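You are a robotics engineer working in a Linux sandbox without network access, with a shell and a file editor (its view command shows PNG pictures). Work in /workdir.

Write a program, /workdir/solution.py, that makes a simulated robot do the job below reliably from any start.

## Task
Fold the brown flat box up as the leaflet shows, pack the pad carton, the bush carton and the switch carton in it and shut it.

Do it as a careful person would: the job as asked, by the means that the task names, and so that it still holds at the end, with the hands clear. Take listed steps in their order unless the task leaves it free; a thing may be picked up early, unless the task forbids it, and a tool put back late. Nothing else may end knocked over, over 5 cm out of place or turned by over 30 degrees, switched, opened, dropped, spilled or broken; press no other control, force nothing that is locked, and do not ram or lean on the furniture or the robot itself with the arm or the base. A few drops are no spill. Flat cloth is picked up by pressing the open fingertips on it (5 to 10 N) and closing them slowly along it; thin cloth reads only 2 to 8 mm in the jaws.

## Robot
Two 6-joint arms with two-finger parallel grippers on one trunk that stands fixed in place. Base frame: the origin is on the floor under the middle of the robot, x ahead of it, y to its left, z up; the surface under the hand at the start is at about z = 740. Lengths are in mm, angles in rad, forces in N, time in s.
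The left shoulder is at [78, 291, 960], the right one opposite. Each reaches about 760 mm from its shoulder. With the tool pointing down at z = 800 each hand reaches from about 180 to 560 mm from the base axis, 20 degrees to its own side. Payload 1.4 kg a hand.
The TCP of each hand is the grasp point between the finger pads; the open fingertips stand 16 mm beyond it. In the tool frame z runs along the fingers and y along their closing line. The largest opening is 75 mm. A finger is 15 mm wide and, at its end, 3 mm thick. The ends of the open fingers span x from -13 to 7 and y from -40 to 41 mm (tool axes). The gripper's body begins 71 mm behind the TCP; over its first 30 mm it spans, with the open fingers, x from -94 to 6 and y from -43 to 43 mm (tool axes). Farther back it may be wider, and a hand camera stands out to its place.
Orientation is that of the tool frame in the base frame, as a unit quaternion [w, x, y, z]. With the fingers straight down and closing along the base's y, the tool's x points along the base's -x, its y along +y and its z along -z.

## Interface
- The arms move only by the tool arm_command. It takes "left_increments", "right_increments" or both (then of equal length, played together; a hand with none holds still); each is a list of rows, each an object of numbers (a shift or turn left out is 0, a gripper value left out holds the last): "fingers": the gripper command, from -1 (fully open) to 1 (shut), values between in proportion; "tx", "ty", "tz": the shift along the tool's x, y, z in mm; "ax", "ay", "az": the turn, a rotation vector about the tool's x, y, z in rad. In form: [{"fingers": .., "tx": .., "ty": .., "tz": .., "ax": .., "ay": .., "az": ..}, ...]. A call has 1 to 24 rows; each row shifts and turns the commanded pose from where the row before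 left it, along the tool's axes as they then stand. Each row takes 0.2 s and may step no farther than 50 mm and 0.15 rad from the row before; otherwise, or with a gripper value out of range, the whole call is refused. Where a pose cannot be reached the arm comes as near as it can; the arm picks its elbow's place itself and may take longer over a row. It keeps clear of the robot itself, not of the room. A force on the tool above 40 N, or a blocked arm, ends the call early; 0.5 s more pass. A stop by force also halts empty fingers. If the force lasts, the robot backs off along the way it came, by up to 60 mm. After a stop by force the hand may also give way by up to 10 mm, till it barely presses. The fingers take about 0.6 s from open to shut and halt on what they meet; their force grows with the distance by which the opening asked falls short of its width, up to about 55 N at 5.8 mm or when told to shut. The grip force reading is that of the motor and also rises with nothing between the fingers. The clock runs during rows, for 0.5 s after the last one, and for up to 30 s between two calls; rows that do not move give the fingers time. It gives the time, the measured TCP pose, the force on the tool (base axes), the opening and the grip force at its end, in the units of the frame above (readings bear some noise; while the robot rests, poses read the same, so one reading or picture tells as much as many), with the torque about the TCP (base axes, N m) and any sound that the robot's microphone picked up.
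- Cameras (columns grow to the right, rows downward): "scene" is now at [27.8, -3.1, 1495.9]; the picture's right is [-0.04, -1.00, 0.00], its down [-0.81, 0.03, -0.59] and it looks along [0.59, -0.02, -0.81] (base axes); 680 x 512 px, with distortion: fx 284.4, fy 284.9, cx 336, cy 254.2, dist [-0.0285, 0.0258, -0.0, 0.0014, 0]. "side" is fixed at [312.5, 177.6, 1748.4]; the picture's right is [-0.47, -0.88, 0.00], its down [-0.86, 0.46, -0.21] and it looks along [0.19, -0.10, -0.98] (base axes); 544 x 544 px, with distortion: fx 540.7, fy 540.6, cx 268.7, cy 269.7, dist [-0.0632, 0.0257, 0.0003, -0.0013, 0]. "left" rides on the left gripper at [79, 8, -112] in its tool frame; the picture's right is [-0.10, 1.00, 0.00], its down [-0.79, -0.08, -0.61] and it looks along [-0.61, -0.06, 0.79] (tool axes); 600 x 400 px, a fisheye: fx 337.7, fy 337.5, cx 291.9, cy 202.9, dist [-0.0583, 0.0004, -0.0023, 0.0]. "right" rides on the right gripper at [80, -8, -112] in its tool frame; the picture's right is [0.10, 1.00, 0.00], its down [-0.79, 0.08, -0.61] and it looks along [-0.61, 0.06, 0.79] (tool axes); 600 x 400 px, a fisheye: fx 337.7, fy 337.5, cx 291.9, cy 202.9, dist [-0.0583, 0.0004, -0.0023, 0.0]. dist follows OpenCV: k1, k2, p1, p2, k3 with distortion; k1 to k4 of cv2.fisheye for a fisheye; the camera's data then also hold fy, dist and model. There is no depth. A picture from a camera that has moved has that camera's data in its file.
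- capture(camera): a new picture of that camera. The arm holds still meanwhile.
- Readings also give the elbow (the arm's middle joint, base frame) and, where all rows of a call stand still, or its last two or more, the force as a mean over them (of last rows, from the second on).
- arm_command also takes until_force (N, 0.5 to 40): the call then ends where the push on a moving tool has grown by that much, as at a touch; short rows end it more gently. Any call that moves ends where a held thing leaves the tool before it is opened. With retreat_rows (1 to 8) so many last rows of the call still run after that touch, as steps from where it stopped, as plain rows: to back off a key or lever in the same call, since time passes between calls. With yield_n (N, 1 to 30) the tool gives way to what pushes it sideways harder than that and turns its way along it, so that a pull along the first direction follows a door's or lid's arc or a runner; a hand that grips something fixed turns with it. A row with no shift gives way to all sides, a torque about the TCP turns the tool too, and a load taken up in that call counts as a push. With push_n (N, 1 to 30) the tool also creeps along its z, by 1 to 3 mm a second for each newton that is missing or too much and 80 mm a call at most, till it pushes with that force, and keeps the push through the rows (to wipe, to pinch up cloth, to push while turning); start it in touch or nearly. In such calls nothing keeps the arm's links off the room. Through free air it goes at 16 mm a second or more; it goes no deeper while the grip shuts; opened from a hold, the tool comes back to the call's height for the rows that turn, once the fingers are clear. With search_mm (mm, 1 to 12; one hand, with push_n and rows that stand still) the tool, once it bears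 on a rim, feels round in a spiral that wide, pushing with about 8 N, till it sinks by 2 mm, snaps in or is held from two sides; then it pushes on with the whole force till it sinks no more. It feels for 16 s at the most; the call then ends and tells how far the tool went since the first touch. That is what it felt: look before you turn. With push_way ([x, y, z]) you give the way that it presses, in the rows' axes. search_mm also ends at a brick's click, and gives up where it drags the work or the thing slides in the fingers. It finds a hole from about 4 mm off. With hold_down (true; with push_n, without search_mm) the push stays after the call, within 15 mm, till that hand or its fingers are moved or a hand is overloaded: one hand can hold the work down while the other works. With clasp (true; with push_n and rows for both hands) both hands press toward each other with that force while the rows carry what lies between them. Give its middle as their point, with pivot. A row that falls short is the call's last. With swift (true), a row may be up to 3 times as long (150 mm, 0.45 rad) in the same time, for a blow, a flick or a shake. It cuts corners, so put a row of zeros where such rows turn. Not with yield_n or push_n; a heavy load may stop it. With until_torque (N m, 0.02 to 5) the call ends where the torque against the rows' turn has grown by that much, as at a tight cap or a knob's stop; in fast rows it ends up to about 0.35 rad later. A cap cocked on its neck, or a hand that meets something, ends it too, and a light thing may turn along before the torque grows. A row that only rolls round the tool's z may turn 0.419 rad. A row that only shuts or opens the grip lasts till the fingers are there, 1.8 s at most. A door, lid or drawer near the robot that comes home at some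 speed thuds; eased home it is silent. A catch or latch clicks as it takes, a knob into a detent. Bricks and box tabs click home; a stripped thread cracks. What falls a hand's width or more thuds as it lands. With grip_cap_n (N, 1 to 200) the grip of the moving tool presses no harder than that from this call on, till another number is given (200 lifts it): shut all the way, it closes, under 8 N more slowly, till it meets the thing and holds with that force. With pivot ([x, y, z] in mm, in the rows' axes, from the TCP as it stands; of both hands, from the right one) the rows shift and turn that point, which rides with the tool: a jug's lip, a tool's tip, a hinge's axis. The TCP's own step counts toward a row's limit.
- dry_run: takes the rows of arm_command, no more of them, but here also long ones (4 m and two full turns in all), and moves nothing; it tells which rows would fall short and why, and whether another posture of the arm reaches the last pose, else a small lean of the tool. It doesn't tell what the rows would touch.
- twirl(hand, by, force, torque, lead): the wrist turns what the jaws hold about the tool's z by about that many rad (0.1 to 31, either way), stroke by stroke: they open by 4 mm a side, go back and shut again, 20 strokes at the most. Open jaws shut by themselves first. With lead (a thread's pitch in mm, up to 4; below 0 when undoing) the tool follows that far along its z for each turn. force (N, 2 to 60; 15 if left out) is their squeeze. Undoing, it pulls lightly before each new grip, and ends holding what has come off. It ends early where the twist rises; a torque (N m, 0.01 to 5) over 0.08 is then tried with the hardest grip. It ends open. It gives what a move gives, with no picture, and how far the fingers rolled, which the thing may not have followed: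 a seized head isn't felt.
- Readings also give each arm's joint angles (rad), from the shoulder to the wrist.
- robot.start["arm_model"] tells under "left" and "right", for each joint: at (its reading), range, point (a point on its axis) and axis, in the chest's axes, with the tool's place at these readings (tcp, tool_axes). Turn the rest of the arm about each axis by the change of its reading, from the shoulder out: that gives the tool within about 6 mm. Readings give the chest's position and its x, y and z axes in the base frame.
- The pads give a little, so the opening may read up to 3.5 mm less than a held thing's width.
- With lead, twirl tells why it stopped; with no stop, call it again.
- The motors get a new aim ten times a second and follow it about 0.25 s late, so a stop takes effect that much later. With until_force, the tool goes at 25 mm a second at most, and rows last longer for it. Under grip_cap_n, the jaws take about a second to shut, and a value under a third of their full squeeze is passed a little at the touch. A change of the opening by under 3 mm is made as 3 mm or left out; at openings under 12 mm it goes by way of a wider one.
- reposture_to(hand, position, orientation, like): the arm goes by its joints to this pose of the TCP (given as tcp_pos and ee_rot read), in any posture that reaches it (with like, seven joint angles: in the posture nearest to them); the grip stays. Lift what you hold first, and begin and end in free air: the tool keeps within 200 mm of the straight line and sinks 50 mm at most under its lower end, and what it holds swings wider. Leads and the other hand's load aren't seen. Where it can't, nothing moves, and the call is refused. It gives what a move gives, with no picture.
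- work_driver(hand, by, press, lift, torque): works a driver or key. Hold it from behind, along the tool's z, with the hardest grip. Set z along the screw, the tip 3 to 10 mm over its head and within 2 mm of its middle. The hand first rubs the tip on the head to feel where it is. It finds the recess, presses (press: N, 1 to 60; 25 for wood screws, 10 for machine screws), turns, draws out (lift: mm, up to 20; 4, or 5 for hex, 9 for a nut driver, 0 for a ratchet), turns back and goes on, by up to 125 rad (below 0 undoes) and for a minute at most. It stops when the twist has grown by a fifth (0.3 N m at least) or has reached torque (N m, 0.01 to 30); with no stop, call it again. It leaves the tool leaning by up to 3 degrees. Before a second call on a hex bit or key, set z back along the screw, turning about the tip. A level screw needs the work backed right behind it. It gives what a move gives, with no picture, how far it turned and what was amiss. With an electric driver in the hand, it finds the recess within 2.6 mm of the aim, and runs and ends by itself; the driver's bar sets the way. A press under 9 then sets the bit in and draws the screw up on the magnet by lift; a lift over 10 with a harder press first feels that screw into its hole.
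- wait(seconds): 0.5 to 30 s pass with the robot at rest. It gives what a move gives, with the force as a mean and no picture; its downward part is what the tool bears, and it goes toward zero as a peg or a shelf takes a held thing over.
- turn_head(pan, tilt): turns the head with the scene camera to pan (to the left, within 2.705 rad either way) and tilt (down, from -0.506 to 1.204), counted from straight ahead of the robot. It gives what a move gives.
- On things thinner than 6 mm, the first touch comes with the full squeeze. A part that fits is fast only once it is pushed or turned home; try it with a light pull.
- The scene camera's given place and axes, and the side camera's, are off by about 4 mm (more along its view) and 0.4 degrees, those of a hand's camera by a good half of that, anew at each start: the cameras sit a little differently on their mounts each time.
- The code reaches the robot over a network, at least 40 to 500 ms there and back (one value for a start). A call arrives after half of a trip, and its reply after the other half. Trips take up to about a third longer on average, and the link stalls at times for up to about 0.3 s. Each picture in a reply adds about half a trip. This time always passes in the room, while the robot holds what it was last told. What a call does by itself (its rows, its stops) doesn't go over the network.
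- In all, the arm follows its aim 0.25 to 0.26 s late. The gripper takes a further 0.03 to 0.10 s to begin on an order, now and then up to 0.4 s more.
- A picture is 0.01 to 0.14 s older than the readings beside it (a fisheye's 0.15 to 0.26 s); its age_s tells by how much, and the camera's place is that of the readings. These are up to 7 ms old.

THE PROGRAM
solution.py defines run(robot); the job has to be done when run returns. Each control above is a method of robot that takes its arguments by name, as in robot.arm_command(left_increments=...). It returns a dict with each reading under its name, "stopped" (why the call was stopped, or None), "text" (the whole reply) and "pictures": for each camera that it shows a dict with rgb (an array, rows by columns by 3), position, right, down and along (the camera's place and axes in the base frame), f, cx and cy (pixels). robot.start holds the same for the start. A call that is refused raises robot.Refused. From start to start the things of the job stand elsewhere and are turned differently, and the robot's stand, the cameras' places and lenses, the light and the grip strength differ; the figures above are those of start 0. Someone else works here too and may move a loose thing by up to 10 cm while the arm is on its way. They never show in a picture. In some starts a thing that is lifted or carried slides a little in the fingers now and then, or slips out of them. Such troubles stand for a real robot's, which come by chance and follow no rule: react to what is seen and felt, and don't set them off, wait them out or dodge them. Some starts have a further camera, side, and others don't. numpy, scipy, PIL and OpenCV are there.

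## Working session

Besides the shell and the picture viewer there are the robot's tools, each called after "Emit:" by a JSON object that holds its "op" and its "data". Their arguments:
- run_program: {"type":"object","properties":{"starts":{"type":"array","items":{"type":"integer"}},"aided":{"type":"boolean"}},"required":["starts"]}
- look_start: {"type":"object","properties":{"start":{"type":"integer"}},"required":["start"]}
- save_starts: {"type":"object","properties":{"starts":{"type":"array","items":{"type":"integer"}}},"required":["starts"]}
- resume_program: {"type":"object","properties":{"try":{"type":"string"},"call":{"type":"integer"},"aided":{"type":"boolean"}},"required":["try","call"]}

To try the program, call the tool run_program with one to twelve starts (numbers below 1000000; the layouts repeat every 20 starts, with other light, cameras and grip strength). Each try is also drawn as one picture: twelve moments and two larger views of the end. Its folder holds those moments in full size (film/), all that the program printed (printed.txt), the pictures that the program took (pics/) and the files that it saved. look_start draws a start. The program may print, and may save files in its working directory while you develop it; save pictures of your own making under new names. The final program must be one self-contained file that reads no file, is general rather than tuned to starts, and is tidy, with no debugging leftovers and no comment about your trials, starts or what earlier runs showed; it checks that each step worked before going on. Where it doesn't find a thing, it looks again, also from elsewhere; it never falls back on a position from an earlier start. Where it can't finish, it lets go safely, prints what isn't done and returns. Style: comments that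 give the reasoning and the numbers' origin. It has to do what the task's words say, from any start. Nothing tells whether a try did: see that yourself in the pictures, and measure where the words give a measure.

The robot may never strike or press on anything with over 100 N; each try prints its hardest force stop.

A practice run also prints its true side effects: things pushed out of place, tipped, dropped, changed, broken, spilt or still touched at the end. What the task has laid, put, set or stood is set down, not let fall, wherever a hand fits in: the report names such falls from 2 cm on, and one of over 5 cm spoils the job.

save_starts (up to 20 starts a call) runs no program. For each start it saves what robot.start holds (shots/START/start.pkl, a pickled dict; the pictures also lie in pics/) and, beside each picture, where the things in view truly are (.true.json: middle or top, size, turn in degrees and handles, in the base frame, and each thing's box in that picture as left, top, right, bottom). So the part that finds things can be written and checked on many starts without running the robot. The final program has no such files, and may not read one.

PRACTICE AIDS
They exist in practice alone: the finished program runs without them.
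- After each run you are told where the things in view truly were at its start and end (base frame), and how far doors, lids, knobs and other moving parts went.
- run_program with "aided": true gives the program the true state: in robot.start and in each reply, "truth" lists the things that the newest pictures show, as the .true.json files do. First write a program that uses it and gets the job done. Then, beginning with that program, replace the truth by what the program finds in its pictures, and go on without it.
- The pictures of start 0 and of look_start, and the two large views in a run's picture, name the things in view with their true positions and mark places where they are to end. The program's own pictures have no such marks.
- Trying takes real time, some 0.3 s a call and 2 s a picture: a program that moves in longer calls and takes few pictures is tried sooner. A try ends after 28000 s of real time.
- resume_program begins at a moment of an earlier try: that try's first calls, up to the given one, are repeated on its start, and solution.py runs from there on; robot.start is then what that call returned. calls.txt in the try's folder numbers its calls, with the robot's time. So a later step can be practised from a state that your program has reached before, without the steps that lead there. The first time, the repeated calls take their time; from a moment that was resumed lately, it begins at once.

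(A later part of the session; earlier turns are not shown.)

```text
truly, at the end (base frame, mm): brown flat box middle [364.0, 2.0, 741.0], turned -180.0 degrees; brown flat box inside top [364.0, 0.0, 743.0], turned -180.0 degrees; bush carton middle [423.0, 2.0, 753.0], turned -90.0 degrees; switch carton middle [307.0, 3.0, 754.0], turned 91.0 degrees; brown flat box wall top middle [364.0, 70.0, 793.0], turned to 82.7 degrees (shut 90.0, open 0.0); brown flat box right front ear middle [292.0, 70.0, 767.0], turned to 89.6 degrees (shut 90.0, open 0.0); brown flat box right back ear middle [292.0, -66.0, 767.0], turned to 91.0 degrees (shut 90.0, open 0.0); brown flat box front wall middle [364.0, 74.0, 767.0], turned to 89.5 degrees (shut 90.0, open 0.0); brown flat box back wall middle [365.0, -71.0, 767.0], turned to 87.7 degrees (shut 90.0, open 0.0); brown flat box inner wall middle [364.0, 67.0, 768.0], turned to 96.4 degrees (shut 90.0, open 0.0); brown flat box lid flap middle [364.0, 62.0, 768.0], turned to 86.3 degrees (shut 90.0, open 0.0); brown flat box left front ear middle [436.0, 71.0, 766.0], turned to 89.6 degrees (shut 90.0, open 0.0); brown flat box left back ear middle [437.0, -65.0, 766.0], turned to 90.9 degrees (shut 90.0, open 0.0)
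truly, parts that move: brown flat box right back ear turns from 90 (shut) to 0 (open) degrees: 0 at the start, -40.3 to 165.6 on the way, 91 at the end; brown flat box right lid wing turns from 90 (shut) to 0 (open) degrees: 0 at the start, 0 to 157 on the way, 93.7 at the end; brown flat box right side turns from 90 (shut) to 0 (open) degrees: 0 at the start, 0 to 149.7 on the way, 90.7 at the end; brown flat box back wall turns from 90 (shut) to 0 (open) degrees: -0 at the start, -9.7 to 90.5 on the way, 87.7 at the end; brown flat box lid turns from 90 (shut) to 0 (open) degrees: 0 at the start, -1.4 to 93.5 on the way, 93.5 at the end; brown flat box right front ear turns from 90 (shut) to 0 (open) degrees: -0 at the start, -40.3 to 166.1 on the way, 89.6 at the end; brown flat box lid flap turns from 90 (shut) to 0 (open) degrees: 0 at the start, -20 to 123 on the way, 86.3 at the end; brown flat box front wall turns from 90 (shut) to 0 (open) degrees: -0 at the start, -5.6 to 90.7 on the way, 89.5 at the end
The box is folded, packed and shut.

start 1062: the program ran to its end; ended at 1101 s after 550 calls; force stops 0; side effects: none; picture: runs/137_start1062/film.png
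truly, at the start (base frame, mm): brown flat box middle [313.0, 218.0, 741.0], turned 166.0 degrees; pad carton middle [426.0, 457.0, 748.0], turned -38.0 degrees; brown flat box inside top [313.0, 217.0, 743.0], turned 166.0 degrees; bush carton middle [225.0, -283.0, 750.0], turned -134.0 degrees; switch carton middle [516.0, 20.0, 751.0], turned 22.0 degrees; brown flat box lid flap middle [248.0, -51.0, 741.0], turned to 0.0 degrees (shut 90.0, open 0.0); brown flat box front wall middle [336.0, 313.0, 741.0], turned to -0.0 degrees (shut 90.0, open 0.0); brown flat box lid middle [269.0, 34.0, 741.0], turned to 0.0 degrees (shut 90.0, open 0.0); brown flat box wall top middle [343.0, 341.0, 741.0], turned to -0.0 degrees (shut 90.0, open 0.0); brown flat box inner wall middle [350.0, 368.0, 741.0], turned to -0.0 degrees (shut 90.0, open 0.0); brown flat box left lid wing middle [381.0, 4.0, 741.0], turned to 0.0 degrees (shut 90.0, open 0.0); brown flat box right front ear middle [213.0, 343.0, 741.0], turned to -0.0 degrees (shut 90.0, open 0.0); brown flat box left front ear middle [460.0, 283.0, 741.0], turned to -0.0 degrees (shut 90.0, open 0.0); brown flat box right side middle [190.0, 248.0, 741.0], turned to 0.0 degrees (shut 90.0, open 0.0); brown flat box left side middle [437.0, 188.0, 741.0], turned to 0.0 degrees (shut 90.0, open 0.0); brown flat box right lid wing middle [155.0, 59.0, 741.0], turned to 0.0 degrees (shut 90.0, open 0.0)
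truly, at the end (base frame, mm): brown flat box middle [363.0, -7.0, 741.0], turned -179.0 degrees; pad carton middle [364.0, -12.0, 751.0], turned -91.0 degrees; brown flat box inside top [364.0, -8.0, 743.0], turned -179.0 degrees; bush carton middle [422.0, -5.0, 753.0], turned 91.0 degrees; switch carton middle [306.0, -14.0, 754.0], turned -89.0 degrees; brown flat box wall top middle [362.0, 62.0, 793.0], turned to 81.0 degrees (shut 90.0, open 0.0); brown flat box right back ear middle [291.0, -76.0, 767.0], turned to 90.4 degrees (shut 90.0, open 0.0); brown flat box back wall middle [365.0, -79.0, 767.0], turned to 87.7 degrees (shut 90.0, open 0.0); brown flat box right front ear middle [290.0, 61.0, 767.0], turned to 89.6 degrees (shut 90.0, open 0.0); brown flat box front wall middle [362.0, 65.0, 767.0], turned to 89.5 degrees (shut 90.0, open 0.0); brown flat box inner wall middle [363.0, 58.0, 768.0], turned to 98.1 degrees (shut 90.0, open 0.0); brown flat box lid flap middle [363.0, 53.0, 769.0], turned to 86.3 degrees (shut 90.0, open 0.0); brown flat box left front ear middle [435.0, 63.0, 767.0], turned to 89.6 degrees (shut 90.0, open 0.0); brown flat box left back ear middle [438.0, -74.0, 767.0], turned to 90.3 degrees (shut 90.0, open 0.0)
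truly, parts that move: brown flat box lid flap turns from 90 (shut) to 0 (open) degrees: 0 at the start, -20.4 to 123.5 on the way, 86.3 at the end; brown flat box front wall turns from 90 (shut) to 0 (open) degrees: -0 at the start, -7.2 to 90.6 on the way, 89.5 at the end; brown flat box lid turns from 90 (shut) to 0 (open) degrees: 0 at the start, -1.9 to 93.5 on the way, 93.5 at the end; brown flat box wall top turns from 90 (shut) to 0 (open) degrees: -0 at the start, -0.3 to 98.4 on the way, 81 at the end; brown flat box inner wall turns from 90 (shut) to 0 (open) degrees: -0 at the start, -0 to 111.1 on the way, 98.1 at the end; brown flat box left lid wing turns from 90 (shut) to 0 (open) degrees: 0 at the start, -1.1 to 156.1 on the way, 93.1 at the end; brown flat box right front ear turns from 90 (shut) to 0 (open) degrees: -0 at the start, -30.5 to 165.8 on the way, 89.6 at the end; brown flat box left front ear turns from 90 (shut) to 0 (open) degrees: -0 at the start, -34.9 to 150.4 on the way, 89.6 at the end
The box is folded, packed and shut.

start 1067: the program ran to its end; ended at 1042 s after 535 calls; force stops 0; side effects: none; picture: runs/137_start1067/film.png
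truly, at the start (base frame, mm): brown flat box middle [361.0, 99.0, 741.0], turned 149.0 degrees; pad carton middle [445.0, 377.0, 748.0], turned -62.0 degrees; brown flat box inside top [360.0, 98.0, 743.0], turned 149.0 degrees; bush carton middle [536.0, -180.0, 750.0], turned 156.0 degrees; switch carton middle [427.0, -210.0, 751.0], turned -123.0 degrees; brown flat box right front ear middle [303.0, 249.0, 741.0], turned to -0.0 degrees (shut 90.0, open 0.0); brown flat box front wall middle [411.0, 182.0, 741.0], turned to -0.0 degrees (shut 90.0, open 0.0); brown flat box wall top middle [426.0, 207.0, 741.0], turned to -0.0 degrees (shut 90.0, open 0.0); brown flat box right side middle [252.0, 165.0, 741.0], turned to 0.0 degrees (shut 90.0, open 0.0); brown flat box inner wall middle [441.0, 231.0, 741.0], turned to -0.0 degrees (shut 90.0, open 0.0); brown flat box right back ear middle [202.0, 83.0, 741.0], turned to 0.0 degrees (shut 90.0, open 0.0); brown flat box back wall middle [310.0, 16.0, 741.0], turned to -0.0 degrees (shut 90.0, open 0.0); brown flat box left front ear middle [520.0, 116.0, 741.0], turned to -0.0 degrees (shut 90.0, open 0.0); brown flat box left side middle [469.0, 33.0, 741.0], turned to 0.0 degrees (shut 90.0, open 0.0); brown flat box left back ear middle [419.0, -49.0, 741.0], turned to 0.0 degrees (shut 90.0, open 0.0); brown flat box right lid wing middle [161.0, -5.0, 741.0], turned to 0.0 degrees (shut 90.0, open 0.0)
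truly, at the end (base frame, mm): brown flat box middle [364.0, -3.0, 741.0], turned 180.0 degrees; pad carton middle [361.0, -6.0, 751.0], turned -90.0 degrees; brown flat box inside top [364.0, -5.0, 743.0], turned 180.0 degrees; bush carton middle [418.0, -5.0, 753.0], turned -89.0 degrees; switch carton middle [303.0, -4.0, 754.0], turned 90.0 degrees; brown flat box wall top middle [365.0, 65.0, 793.0], turned to 84.1 degrees (shut 90.0, open 0.0); brown flat box right back ear middle [291.0, -72.0, 767.0], turned to 89.6 degrees (shut 90.0, open 0.0); brown flat box back wall middle [364.0, -76.0, 767.0], turned to 87.6 degrees (shut 90.0, open 0.0); brown flat box front wall middle [365.0, 69.0, 767.0], turned to 89.5 degrees (shut 90.0, open 0.0); brown flat box inner wall middle [365.0, 61.0, 768.0], turned to 95.1 degrees (shut 90.0, open 0.0); brown flat box lid flap middle [365.0, 57.0, 768.0], turned to 85.8 degrees (shut 90.0, open 0.0); brown flat box left back ear middle [437.0, -72.0, 766.0], turned to 89.6 degrees (shut 90.0, open 0.0); brown flat box left front ear middle [436.0, 65.0, 766.0], turned to 89.6 degrees (shut 90.0, open 0.0)
truly, parts that move: brown flat box right front ear turns from 90 (shut) to 0 (open) degrees: -0 at the start, -30.5 to 166.2 on the way, 89.6 at the end; brown flat box front wall turns from 90 (shut) to 0 (open) degrees: -0 at the start, -7.8 to 90.6 on the way, 89.5 at the end; brown flat box wall top turns from 90 (shut) to 0 (open) degrees: -0 at the start, -0.2 to 98.5 on the way, 84.1 at the end; brown flat box right side turns from 90 (shut) to 0 (open) degrees: 0 at the start, 0 to 147.4 on the way, 89.9 at the end; brown flat box inner wall turns from 90 (shut) to 0 (open) degrees: -0 at the start, -0 to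 110.1 on the way, 95.1 at the end; brown flat box right back ear turns from 90 (shut) to 0 (open) degrees: 0 at the start, -30.4 to 161.7 on the way, 89.6 at the end; brown flat box back wall turns from 90 (shut) to 0 (open) degrees: -0 at the start, -2.9 to 90.5 on the way, 87.6 at the end; brown flat box left front ear turns from 90 (shut) to 0 (open) degrees: -0 at the start, -56.7 to 159.7 on the way, 89.6 at the end
The box is folded, packed and shut.

start 1073: the program ran to its end; ended at 1016 s after 529 calls; force stops 0; side effects: none; picture: runs/137_start1073/film.png
truly, at the start (base frame, mm): brown flat box middle [374.0, 34.0, 741.0], turned 172.0 degrees; pad carton middle [377.0, 341.0, 748.0], turned -11.0 degrees; brown flat box inside top [374.0, 32.0, 743.0], turned 172.0 degrees; bush carton middle [601.0, -307.0, 750.0], turned 54.0 degrees; switch carton middle [410.0, -372.0, 751.0], turned -56.0 degrees; brown flat box right side middle [248.0, 52.0, 741.0], turned to 0.0 degrees (shut 90.0, open 0.0); brown flat box right front ear middle [262.0, 148.0, 741.0], turned to -0.0 degrees (shut 90.0, open 0.0); brown flat box lid middle [348.0, -153.0, 741.0], turned to -0.0 degrees (shut 90.0, open 0.0); brown flat box right lid wing middle [232.0, -140.0, 741.0], turned to 0.0 degrees (shut 90.0, open 0.0); brown flat box right back ear middle [235.0, -44.0, 741.0], turned to 0.0 degrees (shut 90.0, open 0.0); brown flat box back wall middle [360.0, -62.0, 741.0], turned to -0.0 degrees (shut 90.0, open 0.0); brown flat box lid flap middle [335.0, -240.0, 741.0], turned to 0.0 degrees (shut 90.0, open 0.0); brown flat box front wall middle [388.0, 130.0, 741.0], turned to -0.0 degrees (shut 90.0, open 0.0); brown flat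 box wall top middle [392.0, 159.0, 741.0], turned to -0.0 degrees (shut 90.0, open 0.0); brown flat box inner wall middle [396.0, 187.0, 741.0], turned to -0.0 degrees (shut 90.0, open 0.0); brown flat box left lid wing middle [462.0, -173.0, 741.0], turned to 0.0 degrees (shut 90.0, open 0.0)
truly, at the end (base frame, mm): brown flat box middle [366.0, -4.0, 741.0], turned 180.0 degrees; pad carton middle [366.0, -11.0, 751.0], turned -91.0 degrees; brown flat box inside top [366.0, -6.0, 743.0], turned 180.0 degrees; bush carton middle [424.0, -10.0, 753.0], turned 90.0 degrees; switch carton middle [308.0, -8.0, 754.0], turned 90.0 degrees; brown flat box wall top middle [366.0, 64.0, 793.0], turned to 82.2 degrees (shut 90.0, open 0.0); brown flat box right back ear middle [294.0, -72.0, 766.0], turned to 90.0 degrees (shut 90.0, open 0.0); brown flat box back wall middle [366.0, -77.0, 767.0], turned to 87.7 degrees (shut 90.0, open 0.0); brown flat box right front ear middle [294.0, 64.0, 766.0], turned to 89.6 degrees (shut 90.0, open 0.0); brown flat box front wall middle [366.0, 68.0, 767.0], turned to 89.5 degrees (shut 90.0, open 0.0); brown flat box inner wall middle [366.0, 60.0, 768.0], turned to 96.9 degrees (shut 90.0, open 0.0); brown flat box lid flap middle [366.0, 56.0, 768.0], turned to 85.8 degrees (shut 90.0, open 0.0); brown flat box left back ear middle [438.0, -72.0, 766.0], turned to 90.5 degrees (shut 90.0, open 0.0); brown flat box left front ear middle [438.0, 64.0, 766.0], turned to 89.6 degrees (shut 90.0, open 0.0)
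truly, parts that move: brown flat box right side turns from 90 (shut) to 0 (open) degrees: 0 at the start, 0 to 150.5 on the way, 91.1 at the end; brown flat box right front ear turns from 90 (shut) to 0 (open) degrees: -0 at the start, -43.3 to 166 on the way, 89.6 at the end; brown flat box lid turns from 90 (shut) to 0 (open) degrees: -0 at the start, -1.9 to 94 on the way, 94 at the end; brown flat box right lid wing turns from 90 (shut) to 0 (open) degrees: 0 at the start, -0.1 to 158.5 on the way, 92.5 at the end; brown flat box right back ear turns from 90 (shut) to 0 (open) degrees: 0 at the start, -43.2 to 157.1 on the way, 90 at the end; brown flat box back wall turns from 90 (shut) to 0 (open) degrees: -0 at the start, -9.9 to 90.5 on the way, 87.7 at the end; brown flat box lid flap turns from 90 (shut) to 0 (open) degrees: 0 at the start, -19.7 to 123.9 on the way, 85.8 at the end; brown flat box front wall turns from 90 (shut) to 0 (open) degrees: -0 at the start, -5.7 to 90.7 on the way, 89.5 at the end
The box is folded, packed and shut.

start 54327: the program ran to its end; ended at 1161 s after 586 calls; force stops 0; side effects: none; picture: runs/137_start54327/film.png
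truly, at the start (base frame, mm): brown flat box middle [361.0, 99.0, 741.0], turned 149.0 degrees; pad carton middle [445.0, 377.0, 748.0], turned -62.0 degrees; brown flat box inside top [360.0, 98.0, 743.0], turned 149.0 degrees; bush carton middle [536.0, -180.0, 750.0], turned 156.0 degrees; switch carton middle [427.0, -210.0, 751.0], turned -123.0 degrees; brown flat box front wall middle [411.0, 182.0, 741.0], turned to -0.0 degrees (shut 90.0, open 0.0); brown flat box wall top middle [426.0, 207.0, 741.0], turned to -0.0 degrees (shut 90.0, open 0.0); brown flat box right front ear middle [303.0, 249.0, 741.0], turned to -0.0 degrees (shut 90.0, open 0.0); brown flat box inner wall middle [441.0, 231.0, 741.0], turned to -0.0 degrees (shut 90.0, open 0.0); brown flat box right side middle [252.0, 165.0, 741.0], turned to 0.0 degrees (shut 90.0, open 0.0); brown flat box back wall middle [310.0, 16.0, 741.0], turned to -0.0 degrees (shut 90.0, open 0.0); brown flat box left front ear middle [520.0, 116.0, 741.0], turned to -0.0 degrees (shut 90.0, open 0.0); brown flat box left side middle [469.0, 33.0, 741.0], turned to 0.0 degrees (shut 90.0, open 0.0); brown flat box right back ear middle [202.0, 83.0, 741.0], turned to 0.0 degrees (shut 90.0, open 0.0); brown flat box left back ear middle [419.0, -49.0, 741.0], turned to 0.0 degrees (shut 90.0, open 0.0); brown flat box lid middle [262.0, -62.0, 741.0], turned to -0.0 degrees (shut 90.0, open 0.0)
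truly, at the end (base frame, mm): brown flat box middle [368.0, -12.0, 741.0], turned 179.0 degrees; pad carton middle [365.0, -14.0, 751.0], turned -91.0 degrees; brown flat box inside top [368.0, -14.0, 743.0], turned 179.0 degrees; bush carton middle [425.0, -17.0, 753.0], turned -90.0 degrees; switch carton middle [312.0, -9.0, 754.0], turned 90.0 degrees; brown flat box right back ear middle [294.0, -79.0, 767.0], turned to 89.6 degrees (shut 90.0, open 0.0); brown flat box back wall middle [367.0, -85.0, 767.0], turned to 87.6 degrees (shut 90.0, open 0.0); brown flat box wall top middle [368.0, 57.0, 793.0], turned to 84.4 degrees (shut 90.0, open 0.0); brown flat box right front ear middle [296.0, 57.0, 767.0], turned to 89.6 degrees (shut 90.0, open 0.0); brown flat box front wall middle [368.0, 60.0, 767.0], turned to 89.5 degrees (shut 90.0, open 0.0); brown flat box inner wall middle [368.0, 53.0, 768.0], turned to 94.8 degrees (shut 90.0, open 0.0); brown flat box lid flap middle [368.0, 48.0, 768.0], turned to 85.9 degrees (shut 90.0, open 0.0); brown flat box left back ear middle [439.0, -81.0, 767.0], turned to 89.5 degrees (shut 90.0, open 0.0); brown flat box left front ear middle [440.0, 56.0, 767.0], turned to 89.6 degrees (shut 90.0, open 0.0); brown flat box lid middle [367.0, -19.0, 791.0], turned to 93.9 degrees (shut 90.0, open 0.0)
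truly, parts that move: brown flat box front wall turns from 90 (shut) to 0 (open) degrees: -0 at the start, -15.2 to 91.2 on the way, 89.5 at the end; brown flat box wall top turns from 90 (shut) to 0 (open) degrees: -0 at the start, -0.3 to 98.5 on the way, 84.4 at the end; brown flat box right front ear turns from 90 (shut) to 0 (open) degrees: -0 at the start, -21.7 to 166.1 on the way, 89.6 at the end; brown flat box inner wall turns from 90 (shut) to 0 (open) degrees: -0 at the start, -0 to 110.4 on the way, 94.8 at the end; brown flat box right side turns from 90 (shut) to 0 (open) degrees: 0 at the start, 0 to 144 on the way, 90.3 at the end; brown flat box back wall turns from 90 (shut) to 0 (open) degrees: -0 at the start, -11.3 to 90.5 on the way, 87.6 at the end; brown flat box left front ear turns from 90 (shut) to 0 (open) degrees: -0 at the start, -76.2 to 158.9 on the way, 89.6 at the end; brown flat box left side turns from 90 (shut) to 0 (open) degrees: 0 at the start, 0 to 160.2 on the way, 90.7 at the end
fold in the back ears: ('ear', -1, 1) stands at 83 degrees
The box is folded, packed and shut.

start 250006: the program ran to its end; ended at 1295 s after 619 calls; force stops 0; side effects: none; picture: runs/137_start250006/film.png
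truly, at the start (base frame, mm): brown flat box middle [304.0, -101.0, 741.0], turned 169.0 degrees; pad carton middle [392.0, 236.0, 748.0], turned -143.0 degrees; brown flat box inside top [304.0, -103.0, 743.0], turned 169.0 degrees; bush carton middle [342.0, -546.0, 750.0], turned 17.0 degrees; switch carton middle [469.0, -445.0, 751.0], turned 177.0 degrees; brown flat box front wall middle [323.0, -6.0, 741.0], turned to -0.0 degrees (shut 90.0, open 0.0); brown flat box wall top middle [329.0, 22.0, 741.0], turned to -0.0 degrees (shut 90.0, open 0.0); brown flat box inner wall middle [334.0, 50.0, 741.0], turned to -0.0 degrees (shut 90.0, open 0.0); brown flat box right front ear middle [198.0, 19.0, 741.0], turned to -0.0 degrees (shut 90.0, open 0.0); brown flat box lid flap middle [250.0, -373.0, 741.0], turned to 0.0 degrees (shut 90.0, open 0.0); brown flat box right side middle [179.0, -76.0, 741.0], turned to 0.0 degrees (shut 90.0, open 0.0); brown flat box lid middle [267.0, -287.0, 741.0], turned to -0.0 degrees (shut 90.0, open 0.0); brown flat box left lid wing middle [380.0, -313.0, 741.0], turned to 0.0 degrees (shut 90.0, open 0.0); brown flat box left front ear middle [448.0, -31.0, 741.0], turned to -0.0 degrees (shut 90.0, open 0.0); brown flat box back wall middle [285.0, -197.0, 741.0], turned to -0.0 degrees (shut 90.0, open 0.0); brown flat box left side middle [429.0, -126.0, 741.0], turned to 0.0 degrees (shut 90.0, open 0.0)
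truly, at the end (base frame, mm): brown flat box middle [373.0, -1.0, 741.0], turned 179.0 degrees; pad carton middle [374.0, -4.0, 751.0], turned 87.0 degrees; brown flat box inside top [372.0, -3.0, 743.0], turned 179.0 degrees; bush carton middle [432.0, -12.0, 753.0], turned -92.0 degrees; switch carton middle [315.0, -4.0, 754.0], turned -92.0 degrees; brown flat box wall top middle [374.0, 67.0, 793.0], turned to 79.6 degrees (shut 90.0, open 0.0); brown flat box right front ear middle [302.0, 69.0, 767.0], turned to 89.6 degrees (shut 90.0, open 0.0); brown flat box front wall middle [374.0, 70.0, 767.0], turned to 89.5 degrees (shut 90.0, open 0.0); brown flat box right back ear middle [298.0, -68.0, 767.0], turned to 89.6 degrees (shut 90.0, open 0.0); brown flat box inner wall middle [374.0, 63.0, 769.0], turned to 99.4 degrees (shut 90.0, open 0.0); brown flat box back wall middle [371.0, -74.0, 767.0], turned to 87.6 degrees (shut 90.0, open 0.0); brown flat box lid flap middle [374.0, 59.0, 769.0], turned to 86.3 degrees (shut 90.0, open 0.0); brown flat box left front ear middle [447.0, 65.0, 767.0], turned to 89.6 degrees (shut 90.0, open 0.0); brown flat box left back ear middle [444.0, -72.0, 767.0], turned to 89.4 degrees (shut 90.0, open 0.0)
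truly, parts that move: brown flat box front wall turns from 90 (shut) to 0 (open) degrees: -0 at the start, -1.9 to 90.6 on the way, 89.5 at the end; brown flat box wall top turns from 90 (shut) to 0 (open) degrees: -0 at the start, -0.4 to 98.2 on the way, 79.6 at the end; brown flat box inner wall turns from 90 (shut) to 0 (open) degrees: -0 at the start, -0.1 to 118.6 on the way, 99.4 at the end; brown flat box right front ear turns from 90 (shut) to 0 (open) degrees: -0 at the start, -27.9 to 164.9 on the way, 89.6 at the end; brown flat box lid flap turns from 90 (shut) to 0 (open) degrees: 0 at the start, -19.9 to 124.8 on the way, 86.3 at the end; brown flat box right side turns from 90 (shut) to 0 (open) degrees: 0 at the start, 0 to 146.7 on the way, 89.6 at the end; brown flat box lid turns from 90 (shut) to 0 (open) degrees: -0 at the start, -1.9 to 93.4 on the way, 93.4 at the end; brown flat box left lid wing turns from 90 (shut) to 0 (open) degrees: 0 at the start, -3 to 157.6 on the way, 92.8 at the end
pack the pad carton: the left hand shut on nothing
pack the pad carton: the pad carton does not lie in the box
The box is folded, packed and shut.

start 777772: the program ran to its end; ended at 1080 s after 561 calls; force stops 0; side effects: none; picture: runs/137_start777772/film.png
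truly, at the start (base frame, mm): brown flat box middle [466.0, -64.0, 741.0], turned 13.0 degrees; pad carton middle [497.0, 339.0, 748.0], turned -63.0 degrees; brown flat box inside top [466.0, -62.0, 743.0], turned 13.0 degrees; bush carton middle [436.0, -369.0, 750.0], turned 81.0 degrees; switch carton middle [304.0, -413.0, 751.0], turned -15.0 degrees; brown flat box left front ear middle [364.0, -187.0, 741.0], turned to -0.0 degrees (shut 90.0, open 0.0); brown flat box left back ear middle [321.0, 2.0, 741.0], turned to 0.0 degrees (shut 90.0, open 0.0); brown flat box left lid wing middle [310.0, 98.0, 741.0], turned to 0.0 degrees (shut 90.0, open 0.0); brown flat box left side middle [342.0, -92.0, 741.0], turned to 0.0 degrees (shut 90.0, open 0.0); brown flat box front wall middle [488.0, -159.0, 741.0], turned to -0.0 degrees (shut 90.0, open 0.0); brown flat box wall top middle [494.0, -187.0, 741.0], turned to -0.0 degrees (shut 90.0, open 0.0); brown flat box back wall middle [444.0, 31.0, 741.0], turned to -0.0 degrees (shut 90.0, open 0.0); brown flat box inner wall middle [500.0, -215.0, 741.0], turned to -0.0 degrees (shut 90.0, open 0.0); brown flat box lid middle [424.0, 120.0, 741.0], turned to 0.0 degrees (shut 90.0, open 0.0); brown flat box lid flap middle [404.0, 206.0, 741.0], turned to 0.0 degrees (shut 90.0, open 0.0); brown flat box right lid wing middle [536.0, 149.0, 741.0], turned to 0.0 degrees (shut 90.0, open 0.0)
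truly, at the end (base frame, mm): brown flat box middle [363.0, -1.0, 741.0], turned 0.0 degrees; pad carton middle [362.0, 0.0, 751.0], turned -91.0 degrees; brown flat box inside top [363.0, 1.0, 743.0], turned 0.0 degrees; bush carton middle [419.0, 1.0, 753.0], turned -89.0 degrees; switch carton middle [304.0, 5.0, 754.0], turned 90.0 degrees; brown flat box wall top middle [364.0, -70.0, 793.0], turned to 85.0 degrees (shut 90.0, open 0.0); brown flat box left front ear middle [291.0, -70.0, 767.0], turned to 89.6 degrees (shut 90.0, open 0.0); brown flat box front wall middle [364.0, -73.0, 767.0], turned to 89.5 degrees (shut 90.0, open 0.0); brown flat box left back ear middle [290.0, 67.0, 767.0], turned to 89.5 degrees (shut 90.0, open 0.0); brown flat box back wall middle [363.0, 72.0, 767.0], turned to 87.7 degrees (shut 90.0, open 0.0); brown flat box inner wall middle [364.0, -66.0, 768.0], turned to 94.2 degrees (shut 90.0, open 0.0); brown flat box lid flap middle [363.0, -61.0, 765.0], turned to 84.6 degrees (shut 90.0, open 0.0); brown flat box right front ear middle [435.0, -69.0, 766.0], turned to 89.6 degrees (shut 90.0, open 0.0); brown flat box right back ear middle [435.0, 68.0, 766.0], turned to 89.5 degrees (shut 90.0, open 0.0)
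truly, parts that move: brown flat box left front ear turns from 90 (shut) to 0 (open) degrees: -0 at the start, -33.5 to 166.6 on the way, 89.6 at the end; brown flat box left back ear turns from 90 (shut) to 0 (open) degrees: 0 at the start, -33.5 to 156.3 on the way, 89.5 at the end; brown flat box left lid wing turns from 90 (shut) to 0 (open) degrees: 0 at the start, -0.1 to 154.5 on the way, 92 at the end; brown flat box left side turns from 90 (shut) to 0 (open) degrees: 0 at the start, 0 to 148.1 on the way, 90.3 at the end; brown flat box front wall turns from 90 (shut) to 0 (open) degrees: -0 at the start, -5.6 to 90.6 on the way, 89.5 at the end; brown flat box wall top turns from 90 (shut) to 0 (open) degrees: -0 at the start, -0.2 to 98.4 on the way, 85 at the end; brown flat box back wall turns from 90 (shut) to 0 (open) degrees: -0 at the start, -9.7 to 90.5 on the way, 87.7 at the end; brown flat box inner wall turns from 90 (shut) to 0 (open) degrees: -0 at the start, -0 to 109.5 on the way, 94.2 at the end
The box is folded, packed and shut.
```

View /workdir/runs/137_start1058/film.png

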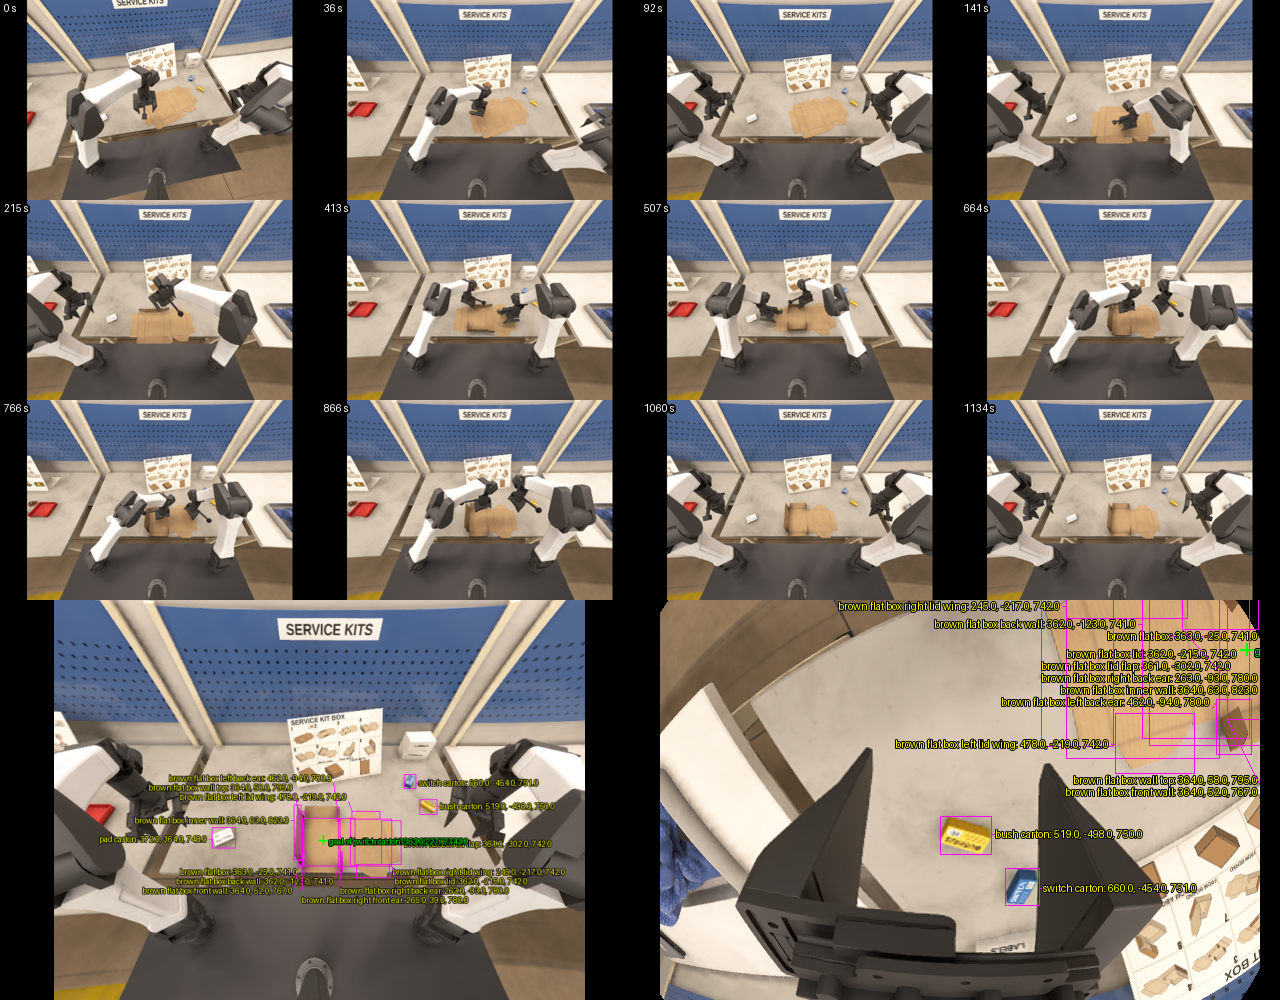

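```bash
cd /workdir && cat src/i_fold*.py
```

```text
# ---------------------------------------------------------------- folding the tray

# The least angles at which the creases have to rest. A side that leans out holds its ears up under
# the top, an ear that stands out jams the wall that is raised against it, and a wing lands on the
# side instead of going in behind it. The flap only needs a start.
LEAST = {"side": 84, "ear": 84, "wing": 72, "flap": 55}


def is_folded(cell, crease):
    return cell.belief.angle(crease) >= LEAST[crease if crease in LEAST else crease[0]]


def check_creases(cell, creases, *groups):
    """Measures these groups of creases, or else these creases one by one, and checks the latter."""
    cell.inspect(*groups or [[crease] for crease in creases])
    for crease in creases:
        if not is_folded(cell, crease):
            raise Trouble(f"{crease} stands at {cell.belief.angle(crease):.0f} degrees")


def work_places(cell):
    """Where the flat blank lies for its far side, its near side, the ears and front, and the back.

    Both arms reach its middle at about 370. The far side has to stay clear of the leaflet, the
    near side's edge (152 from the middle) has to lie on the bench, and so has most of the base.
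    """
    edge = cell.bench_edge
    return {"far": cell.place(max(335, edge + 75), 30), "near": cell.place(max(385, edge + 170), 30),
            "front": cell.place(368), "back": cell.place(385, 0, 15)}


def overfold_side(cell, sweep, start, top):
    """Takes a side from start up and over to top, holds it there and lets it come back upright."""
    arm, crease = sweep.arm, sweep.crease
    depth = min(12, crease.at(51, start)[2] - TABLE - 1.5)

    def on_pad(angle):
        return crease.at(51, angle) + sweep.axes[:, 2] * np.interp(angle, (25, 70), (depth, 14))

    def push(angle):
        """The pad's friction lets its push on the edge point 25 degrees above level at the most.

        A further push toward the crease turns nothing, but keeps the pad from sliding off.
        """
        rise = 25 - 0.4 * max(0, angle - 30)
        lever = np.interp(angle, (65, 80), (51, 45)) * np.sin((angle + rise) * DEG)
        inward = np.interp(angle, (48, 84), (2.5, 0))
        return 0.9 * YIELD_TORQUE / lever * crease.way(180 - rise) - inward * crease.way(angle)

    cell.go(arm, sweep.step(on_pad(start) + crease.way() * 7, speed=60),
            sweep.step(on_pad(start), push(start), 40))
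    for angle in (30, 48, 66, 84):
        if angle > start:
            sweep.to(angle, on_pad(angle), push(angle), (0.6, 0))
    radius = np.clip(sweep.reached()[0], 30, 38)

    def tip(angle, torque, turn=90):
        return crease.at(radius, angle), crease.way(angle + turn) * torque / radius

    for angle in (102, 120, 137):
        sweep.to(angle, *tip(angle, 0.95 * YIELD_TORQUE), (0.6, 0))
    # From 136 degrees on the ears meet the flat walls and bend back, which takes ever more torque.
    for torque in range(220, 571, 70):
        angle = max(angle + 0.7, sweep.reached()[1] + 1)
        cell.go(arm, sweep.step(*tip(angle, torque, 100)))
        if sweep.reached()[1] > top:
            break
    cell.pause(12)
    cell.go(arm, sweep.step(*tip(angle, YIELD_TORQUE)),
            *[sweep.step(*tip(back, YIELD_TORQUE * max(0, back - 90) / 60), 100)
              for back in (135, 119, 103, 88, 72)],
            sweep.step(crease.at(35, 70) + crease.plane(5, 50)))


def fold_side(cell, which):
    """The back hand holds the base down in line with the push, and the front hand folds."""
    near, arm = which == "near", cell.front
    sx = cell.mirror if near else -cell.mirror
    name = ("side", sx)
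    if is_folded(cell, name):
        return
    bring(cell, work_places(cell)[which])
    cell.park(arm)
    hold = Hold(cell, cell.back, (-40 * sx, 47), stance(cell, *(95, 21) if near else (110, 16)), 50)
    crease = Crease(cell, 101.5 * sx, -28, (sx, 0))
    # Pitched, the hand's body stays on its own arm's side of the holding hand.
    axes, start = crease.hand(6, cell.way(0, -1), -30), cell.belief.angle(name)
    sweep = Sweep(cell, arm, crease, axes, crease.pad_corner(axes, 50), 0.5)
    if start < 9:
        # On the near side, an upright hand gives least under the push and the lift together.
        spot, pitch = (-15, 0) if near else (-25, -30)
        start = flick(cell, Crease(cell, 101.5 * sx, spot, (sx, 0)), crease.hand(6, cell.way(0, -1), pitch),
                      50, 50.9, 7, (10, 23, 38), hold)
        cell.go(arm, sweep.step(crease.at(60, start)))
    else:
        cell.go(arm, arm.off(sweep.step(crease.at(58, start), opening=50), UP * 70))
        cell.look(arm)
        hold.press(17, crease.way() * 2)
    overfold_side(cell, sweep, start, 148 if start < 60 else 152)
    hold.leave()
    cell.belief.expect(name, 87, 5)
    for sy in (1, -1):
        cell.belief.expect(("ear", sx, sy), -30, 15)
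    cell.belief.shaken(5, 1)


def fold_ears(cell, sy):
    """Each arm folds the two ears at its own end, while the other holds the blank's other end."""
    arm = cell.back if sy > 0 else cell.front
    bring(cell, work_places(cell)["front"])
    cell.park(arm)
    hold = Hold(cell, cell.other(arm), (0, -160 if sy > 0 else 200), stance(cell, 180 + 80 * sy, 12), 70)
    hold.press(15)
    for sx in (cell.mirror, -cell.mirror):
        name = ("ear", sx, sy)
        if not is_folded(cell, name):
            roll_over(cell, arm, name, (131.5 * sx, 68 * sy), (0, sy), (sx, 0), 41, 166, 6, (0, -10, 10))
    hold.leave()


class FrontWall(Crease):
    """The front hand's poses as it rolls the front wall over the ears, with its fingers as a fork.

    Each is given by a fingertip's place in mm out and up from the crease, the hand's slant, the
    opening, and the force outward and upward that the creases then need.
    """

    # First the inner fingertip bends the inner wall down.
    BEND = [(0, 84, 20, 4, -2, 0), (-10, 84, 25, 44, -3, -1), (-20, 75, 30, 46, -3, -3),
            (-24, 63, 35, 44, -1, -5), (-23, 52, 35, 38, 0, -8)]
    # Then the hand rights itself about the outer fingertip, which keeps the front wall upright.
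    PIVOT = [(37, 45, -3, -7), (30, 42, -3, -6), (23, 39, -4, -5), (12, 34, -5, -4), (0, 29, -6, -3)]
    # It leans on inward, so that the inner fingertip lifts the tabs over the floor as it shuts.
    TUCK = [(-8, 30, -5, -1), (-15, 32, -4, 0), (-15, 26, -4, 0), (-15, 21, -4, 0)]

    def __init__(self, cell):
        super().__init__(cell, 0, -71.5, (0, -1))

    def step(self, out, up, slant, opening, force_out=0.0, force_up=0.0, outer=True, depth=0.0):
        axes = self.hand(slant)
        point = self.fingertip(axes, opening, outer) - UP * depth
        return Step(self.hinge + self.plane(out, up), axes, point, opening,
                    self.plane(force_out, force_up), 60 if outer else 100)

    def under_edge(self, angle, force=0.0, gap=0.0):
        """The flat strip's edge lies on the back of the shut fingers, 22 mm above their end."""
        cos, sin = np.cos(angle * DEG), np.sin(angle * DEG)
        return self.step(106 * cos + 0.5 + gap, 106 * sin - 20.7, 20, 4, -force * sin, force * cos, False)

    def behind_wall(self, angle, force=0.0, gap=0.0):
        """The outer fingertip on the wall. The inner one is over the strip, however that is bent."""
        return self.step(30 * np.cos(angle * DEG) + CARD / 2 + gap, 30 * np.sin(angle * DEG), 60, 55, -force)

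    def astride(self, *row, gap=0.0, depth=31.0):
        """The outer finger's pad on the upright wall's top edge."""
        return self.step(CARD / 2 + gap, 52.5, *row, depth=depth)

    def squeeze(self, force, slant, down=0.0, depth=31.0):
        step = replace(self.astride(slant, 10 - slant / 2, -4, -down, depth=depth), opening=0)
        self.cell.go(self.cell.front, step, step, grip_cap_n=force)


def bend_strip(cell, wall, start):
    """Raises the flat strip from this angle and bends its top. The fingers need a call for each row."""
    arm = cell.front
    cell.go(arm, wall.step(112, 80, 10, 40, outer=False), wall.under_edge(start + 20, gap=30),
            wall.under_edge(start, gap=10), wall.under_edge(start),
            *[wall.under_edge(*row) for row in ((35, 0.8), (50, 1.3), (65, 1.5), (80, 1.6))
              if row[0] > start])
    for row in wall.BEND:
        cell.go(arm, wall.step(*row, outer=False))


def raise_bent_strip(cell, wall, start):
    arm, far = cell.front, wall.behind_wall(start, gap=70)
    cell.go(arm, arm.off(far, UP * 80), far, wall.behind_wall(start, gap=8),
            *[wall.behind_wall(angle, 2.5) for angle in (65, 78, 90) if angle > start],
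            wall.step(CARD / 2, 25, 48, 50, -3, -3))


def seat_tabs(cell, wall):
    arm = cell.front
    for row in wall.PIVOT:
        cell.go(arm, wall.step(CARD / 2, 23, *row))
    for depth, force in ((31, 35), (35, 45), (35, 55)):
        for row in wall.TUCK:
            cell.go(arm, wall.astride(*row, depth=depth))
        cell.grip(arm, wall.astride(-15, 17, -4, depth=depth), force, 5)
        # Over their slots the tabs leave the slanted jaws 14 mm open. Else they have stuck on the
        # floor, and righting the hand in a firm grip shears the inner wall up and frees them.
        for slant, widest in ((-10, 15.5), (-5, 13.5)):
            if arm.opening < widest:
                break
            wall.squeeze(55, slant, depth=depth)
        # In a light grip, the top's spring and a push down take them home.
        for slant, down in ((-8, 3), (0, 6), (0, 11), (0, 18), (0, 0)):
            if down < 10 or (arm.opening < 12 and (down < 15 or cell.clicks < 2)):
                wall.squeeze(10, slant, down, depth)
        # A top that has sprung back once has too little spring left. Then they are sheared down.
        if cell.clicks < 2 and arm.opening < 12:
            cell.go(arm, *[wall.astride(12, 24, gap=11, depth=depth)] * 2)
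            for slant, down in ((12, 4), (0, 10), (0, 0)):
                wall.squeeze(55, slant, down, depth)
        if cell.clicks >= 2:
            break


def fold_front(cell):
    if cell.clicks:
        return
    arm, wall = cell.front, FrontWall(cell)
    angle, bent = cell.belief.angle("front"), cell.belief.angle("top") + cell.belief.angle("inner")
    bring(cell, work_places(cell)["front"])
    cell.park(arm)
    # Rolled so far, the holding hand's wrist stays 30 mm from the other's when that leans inward.
    hold = Hold(cell, cell.back, (0, 36), cell.back.easy_axes(cell.at(0, 36), 22, -85), 0)
    if strip_is_flat(cell):
        # Front wall, top and inner wall rise as one strip, as the innermost crease takes most torque.
        start = flick(cell, wall, wall.hand(6), 40, 105.5, 4, (6, 14, 24, 32, 40, 48, 55), hold)
        bend_strip(cell, wall, start - 3)
    else:
        cell.look(cell.back)
        hold.press(16)
        if bent < 35:
            bend_strip(cell, wall, angle + bent / 2 - 3)
        else:
            raise_bent_strip(cell, wall, angle)
    try:
        seat_tabs(cell, wall)
    finally:
        # A strip that isn't home springs against both fingers, which would lift a box not held down.
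        cell.go(arm, *[wall.astride(0, 30, gap=10)] * 2, wall.step(11, 90, 0, 30), grip_cap_n=200)
        hold.leave()


def check_front(cell):
    """The tabs click as they go home. Without that the wall springs back out."""
    if not cell.clicks:
        cell.inspect(STRIP)
        raise Trouble("the tabs have not clicked home")
    # Once home, they square the sides and the ears, too.
    for name in [*STRIP, ("side", 1), ("side", -1), ("ear", 1, -1), ("ear", -1, -1)]:
        cell.belief.expect(name, {"top": 83, "inner": 97}.get(name, 90), 0.5)
    cell.park()
    cell.survey()


# ---------------------------------------------------------------- folding the lid

class Handle:
    """The front hand holds the box by its doubled front wall, to move it and to hold it down."""

    def __init__(self, cell):
        self.cell, self.arm = cell, cell.front
        cell.go(self.arm, self.arm.off(self.step(opening=40), UP * 80))
        cell.look(self.arm)
        cell.go(self.arm, self.step(speed=80))
        cell.grip(self.arm, self.step(), 25, 5)
        self.pose = self.step()

    def step(self, **changes):
        """Toward the far side, the hand leaves the near side to its camera and clears the plate."""
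        cell, near = self.cell, self.cell.mirror
        return Step(cell.at(-55 * near, -67.9, 24), hand_axes(-UP, cell.way(near, 0)), **changes)

    def moved(self, turn, pivot, shift=ZERO, **changes):
        return Step(pivot + turn @ (self.pose.at - pivot) + shift, turn @ self.pose.axes, **changes)

    def press(self):
        self.cell.go(self.arm, replace(self.pose, speed=30), replace(self.pose, force=-UP * 8, speed=60))

    def carry(self, goal):
        belief, middle = self.cell.belief, self.cell.at(0, 0)
        end = self.moved(rot(UP * wrap(goal[2] - belief.mean[2])), middle, vec(*goal[:2], TABLE) - middle)
        self.cell.go(self.arm, replace(self.pose, speed=60),
                     replace(self.pose, at=self.pose.at + UP * 8, speed=60),
                     replace(end, at=end.at + UP * 8, speed=100))
        self.pose, belief.mean[:3] = end, goal
        belief.shaken(4, 2)
        self.press()
        if self.arm.opening < 5:
            raise Trouble("the box slipped out of the fingers")

    def let_go(self):
        self.cell.go(self.arm, replace(self.pose, speed=60), *[replace(self.pose, opening=30)] * 2,
                     self.arm.off(self.pose, UP * 70))
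        self.cell.belief.shaken(2, 1)


class Lid(Crease):
    """The back wall, the lid and its flap as a chain. Their angles all count from the level."""

    def __init__(self, cell):
        super().__init__(cell, 0, 71.5, (0, 1))

    def angles(self):
        return np.cumsum([self.cell.belief.angle(name) for name in ("back", "lid", "flap")])

    def expect(self, *angles):
        for name, angle in zip(("back", "lid", "flap"), np.diff(np.r_[0, angles])):
            self.cell.belief.expect(name, angle, 6)

    def along(self, back, lid, length=133.0):
        return self.hinge + 51 * self.way(back) + length * self.way(lid)

    def by_flap(self, back, lid, flap, opening=0, pull=0.0, lift=0.0, out=18.0, shift=ZERO):
        """The back hand on the flap. It comes from 28 degrees nearer, as its wrist needs that."""
        near = self.cell.way(self.cell.mirror, 0)
        return Step(self.along(back, lid) + out * self.way(flap) + shift,
                    hand_axes(-lean(self.way(flap), near, 28), near), TIP, opening,
                    pull * self.way(lid) + lift * self.way(lid + 90), 100)

    def take_flap(self, *angles, shift=ZERO):
        arm = self.cell.back
        self.cell.go(arm, replace(self.by_flap(*angles, 70, out=90, shift=shift), speed=FAST),
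                     self.by_flap(*angles, 70, shift=shift), self.by_flap(*angles, 20, shift=shift))
        self.cell.grip(arm, self.by_flap(*angles, shift=shift), 200, 1)

    def leave_flap(self, *angles):
        arm = self.cell.back
        held = arm.opening > 1
        self.cell.go(arm, self.by_flap(*angles), *[self.by_flap(*angles, 35)] * 2,
                     self.by_flap(*angles, 35, out=80))
        self.expect(*angles)
        self.cell.look(arm)
        self.cell.park(arm)
        if not held:
            raise Trouble("the flap slipped out of the fingers")


def is_raised(cell):
    """From 50 degrees on, a hand can get at the lid's wings."""
    return Lid(cell).angles()[1] > 50


def tip_up_flap(cell, handle, lid):
    """Tips the box onto its front edge, which lifts the flap off the bench into the other hand."""
    pivot = cell.at(0, -73)

    def tipped(angle):
        turn = rot(cell.way(1, 0) * angle * DEG)
        return handle.moved(turn, pivot, speed=100), pivot + turn @ (lid.hinge - pivot) - lid.hinge

    cell.go(cell.front, *[tipped(angle)[0] for angle in (0, 8, 16, 24, 32)])
    # Under their own weight the back wall and the lid sag by 4 and 2 degrees.
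    lid.take_flap(28, 26, 31, shift=tipped(32)[1])
    cell.move({cell.front: [tipped(angle)[0] for angle in (24, 16, 8, 0)],
               cell.back: [lid.by_flap(28, 30, 31, shift=tipped(angle)[1]) for angle in (24, 16, 8, 0)]})
    handle.press()


def raise_back(cell):
    if is_raised(cell):
        return
    handle, lid, arm = Handle(cell), Lid(cell), cell.back
    handle.carry(work_places(cell)["back"])
    cell.sees_box()
    if lid.angles()[1] < 20:
        tip_up_flap(cell, handle, lid)
    else:
        lid.take_flap(*lid.angles())
    cell.go(arm, *[lid.by_flap(back, back + 9, back + 3, pull=1.5, lift=0.8)
                   for back in (35, 48, 60, 72, 82, 90)])
    cell.pause(3)
    # With the lid kept upright, pushing it down swings the back wall out and so folds the lid's crease.
    cell.go(arm, *[lid.by_flap(back, 100, 94, pull=pull, lift=1)
                   for back, pull in ((75, 0), (60, -1), (45, -2.5), (28, -4))])
    cell.pause(3)
    cell.go(arm, lid.by_flap(33, 88, 88, pull=-2))
    lid.leave_flap(42, 68, 70)
    handle.let_go()


def check_back(cell):
    cell.inspect(COVER, ["flap"])
    if not is_raised(cell):
        raise Trouble("the lid has not stayed up")


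def fold_wings(cell):
    """The box is turned so that the back hand reaches each wing along its crease."""
    handle = Handle(cell)
    for sx, place in ((cell.mirror, cell.place(388, 98, -21)), (-cell.mirror, cell.place(380, 100, -33))):
        if not is_folded(cell, ("wing", sx)):
            handle.carry(place)
            roll_over(cell, cell.back, ("wing", sx), (97 * sx, 224), (sx, 0), (0, 1), 31, 168, 10)
            cell.belief.expect("flap", -6, 6)  # the rolling fingers brush it backward
    cell.park(cell.back)
    handle.carry(packing_place(cell))
    handle.let_go()


def fold_flap(cell):
    """The lid is lowered while the hand rolls the flap over, as the wrist cannot follow it otherwise."""
    handle, lid, arm = Handle(cell), Lid(cell), cell.back
    if not is_folded(cell, "flap"):
        handle.carry(cell.place(395, 0, 18))
        cell.sees_box()
        start, top = lid.angles(), vec(20, 32, 160)
        lid.take_flap(*start)
        cell.go(arm, *[lid.by_flap(*start + (top - start) * share, lift=-1.2 * share)
                       for share in np.arange(1, 9) / 8])
        cell.pause(5)
        rest = vec(23, 44, 44 + springback(top[2] - top[1]) + 2)
        cell.go(arm, *[lid.by_flap(*angles) for angles in np.linspace(top, rest, 5)[1:]])
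        lid.leave_flap(*rest)
    handle.carry(packing_place(cell))
    handle.let_go()


def packing_place(cell):
    """Within both arms' reach with upright hands, and wholly on the bench."""
    return cell.place(max(368, cell.bench_edge + 110))


def put_box_back(cell):
    """Gives whether the box had been moved from there."""
    if lies_at(cell, packing_place(cell), 25, 8):
        return False
    handle = Handle(cell)
    handle.carry(packing_place(cell))
    handle.let_go()
    return True
```

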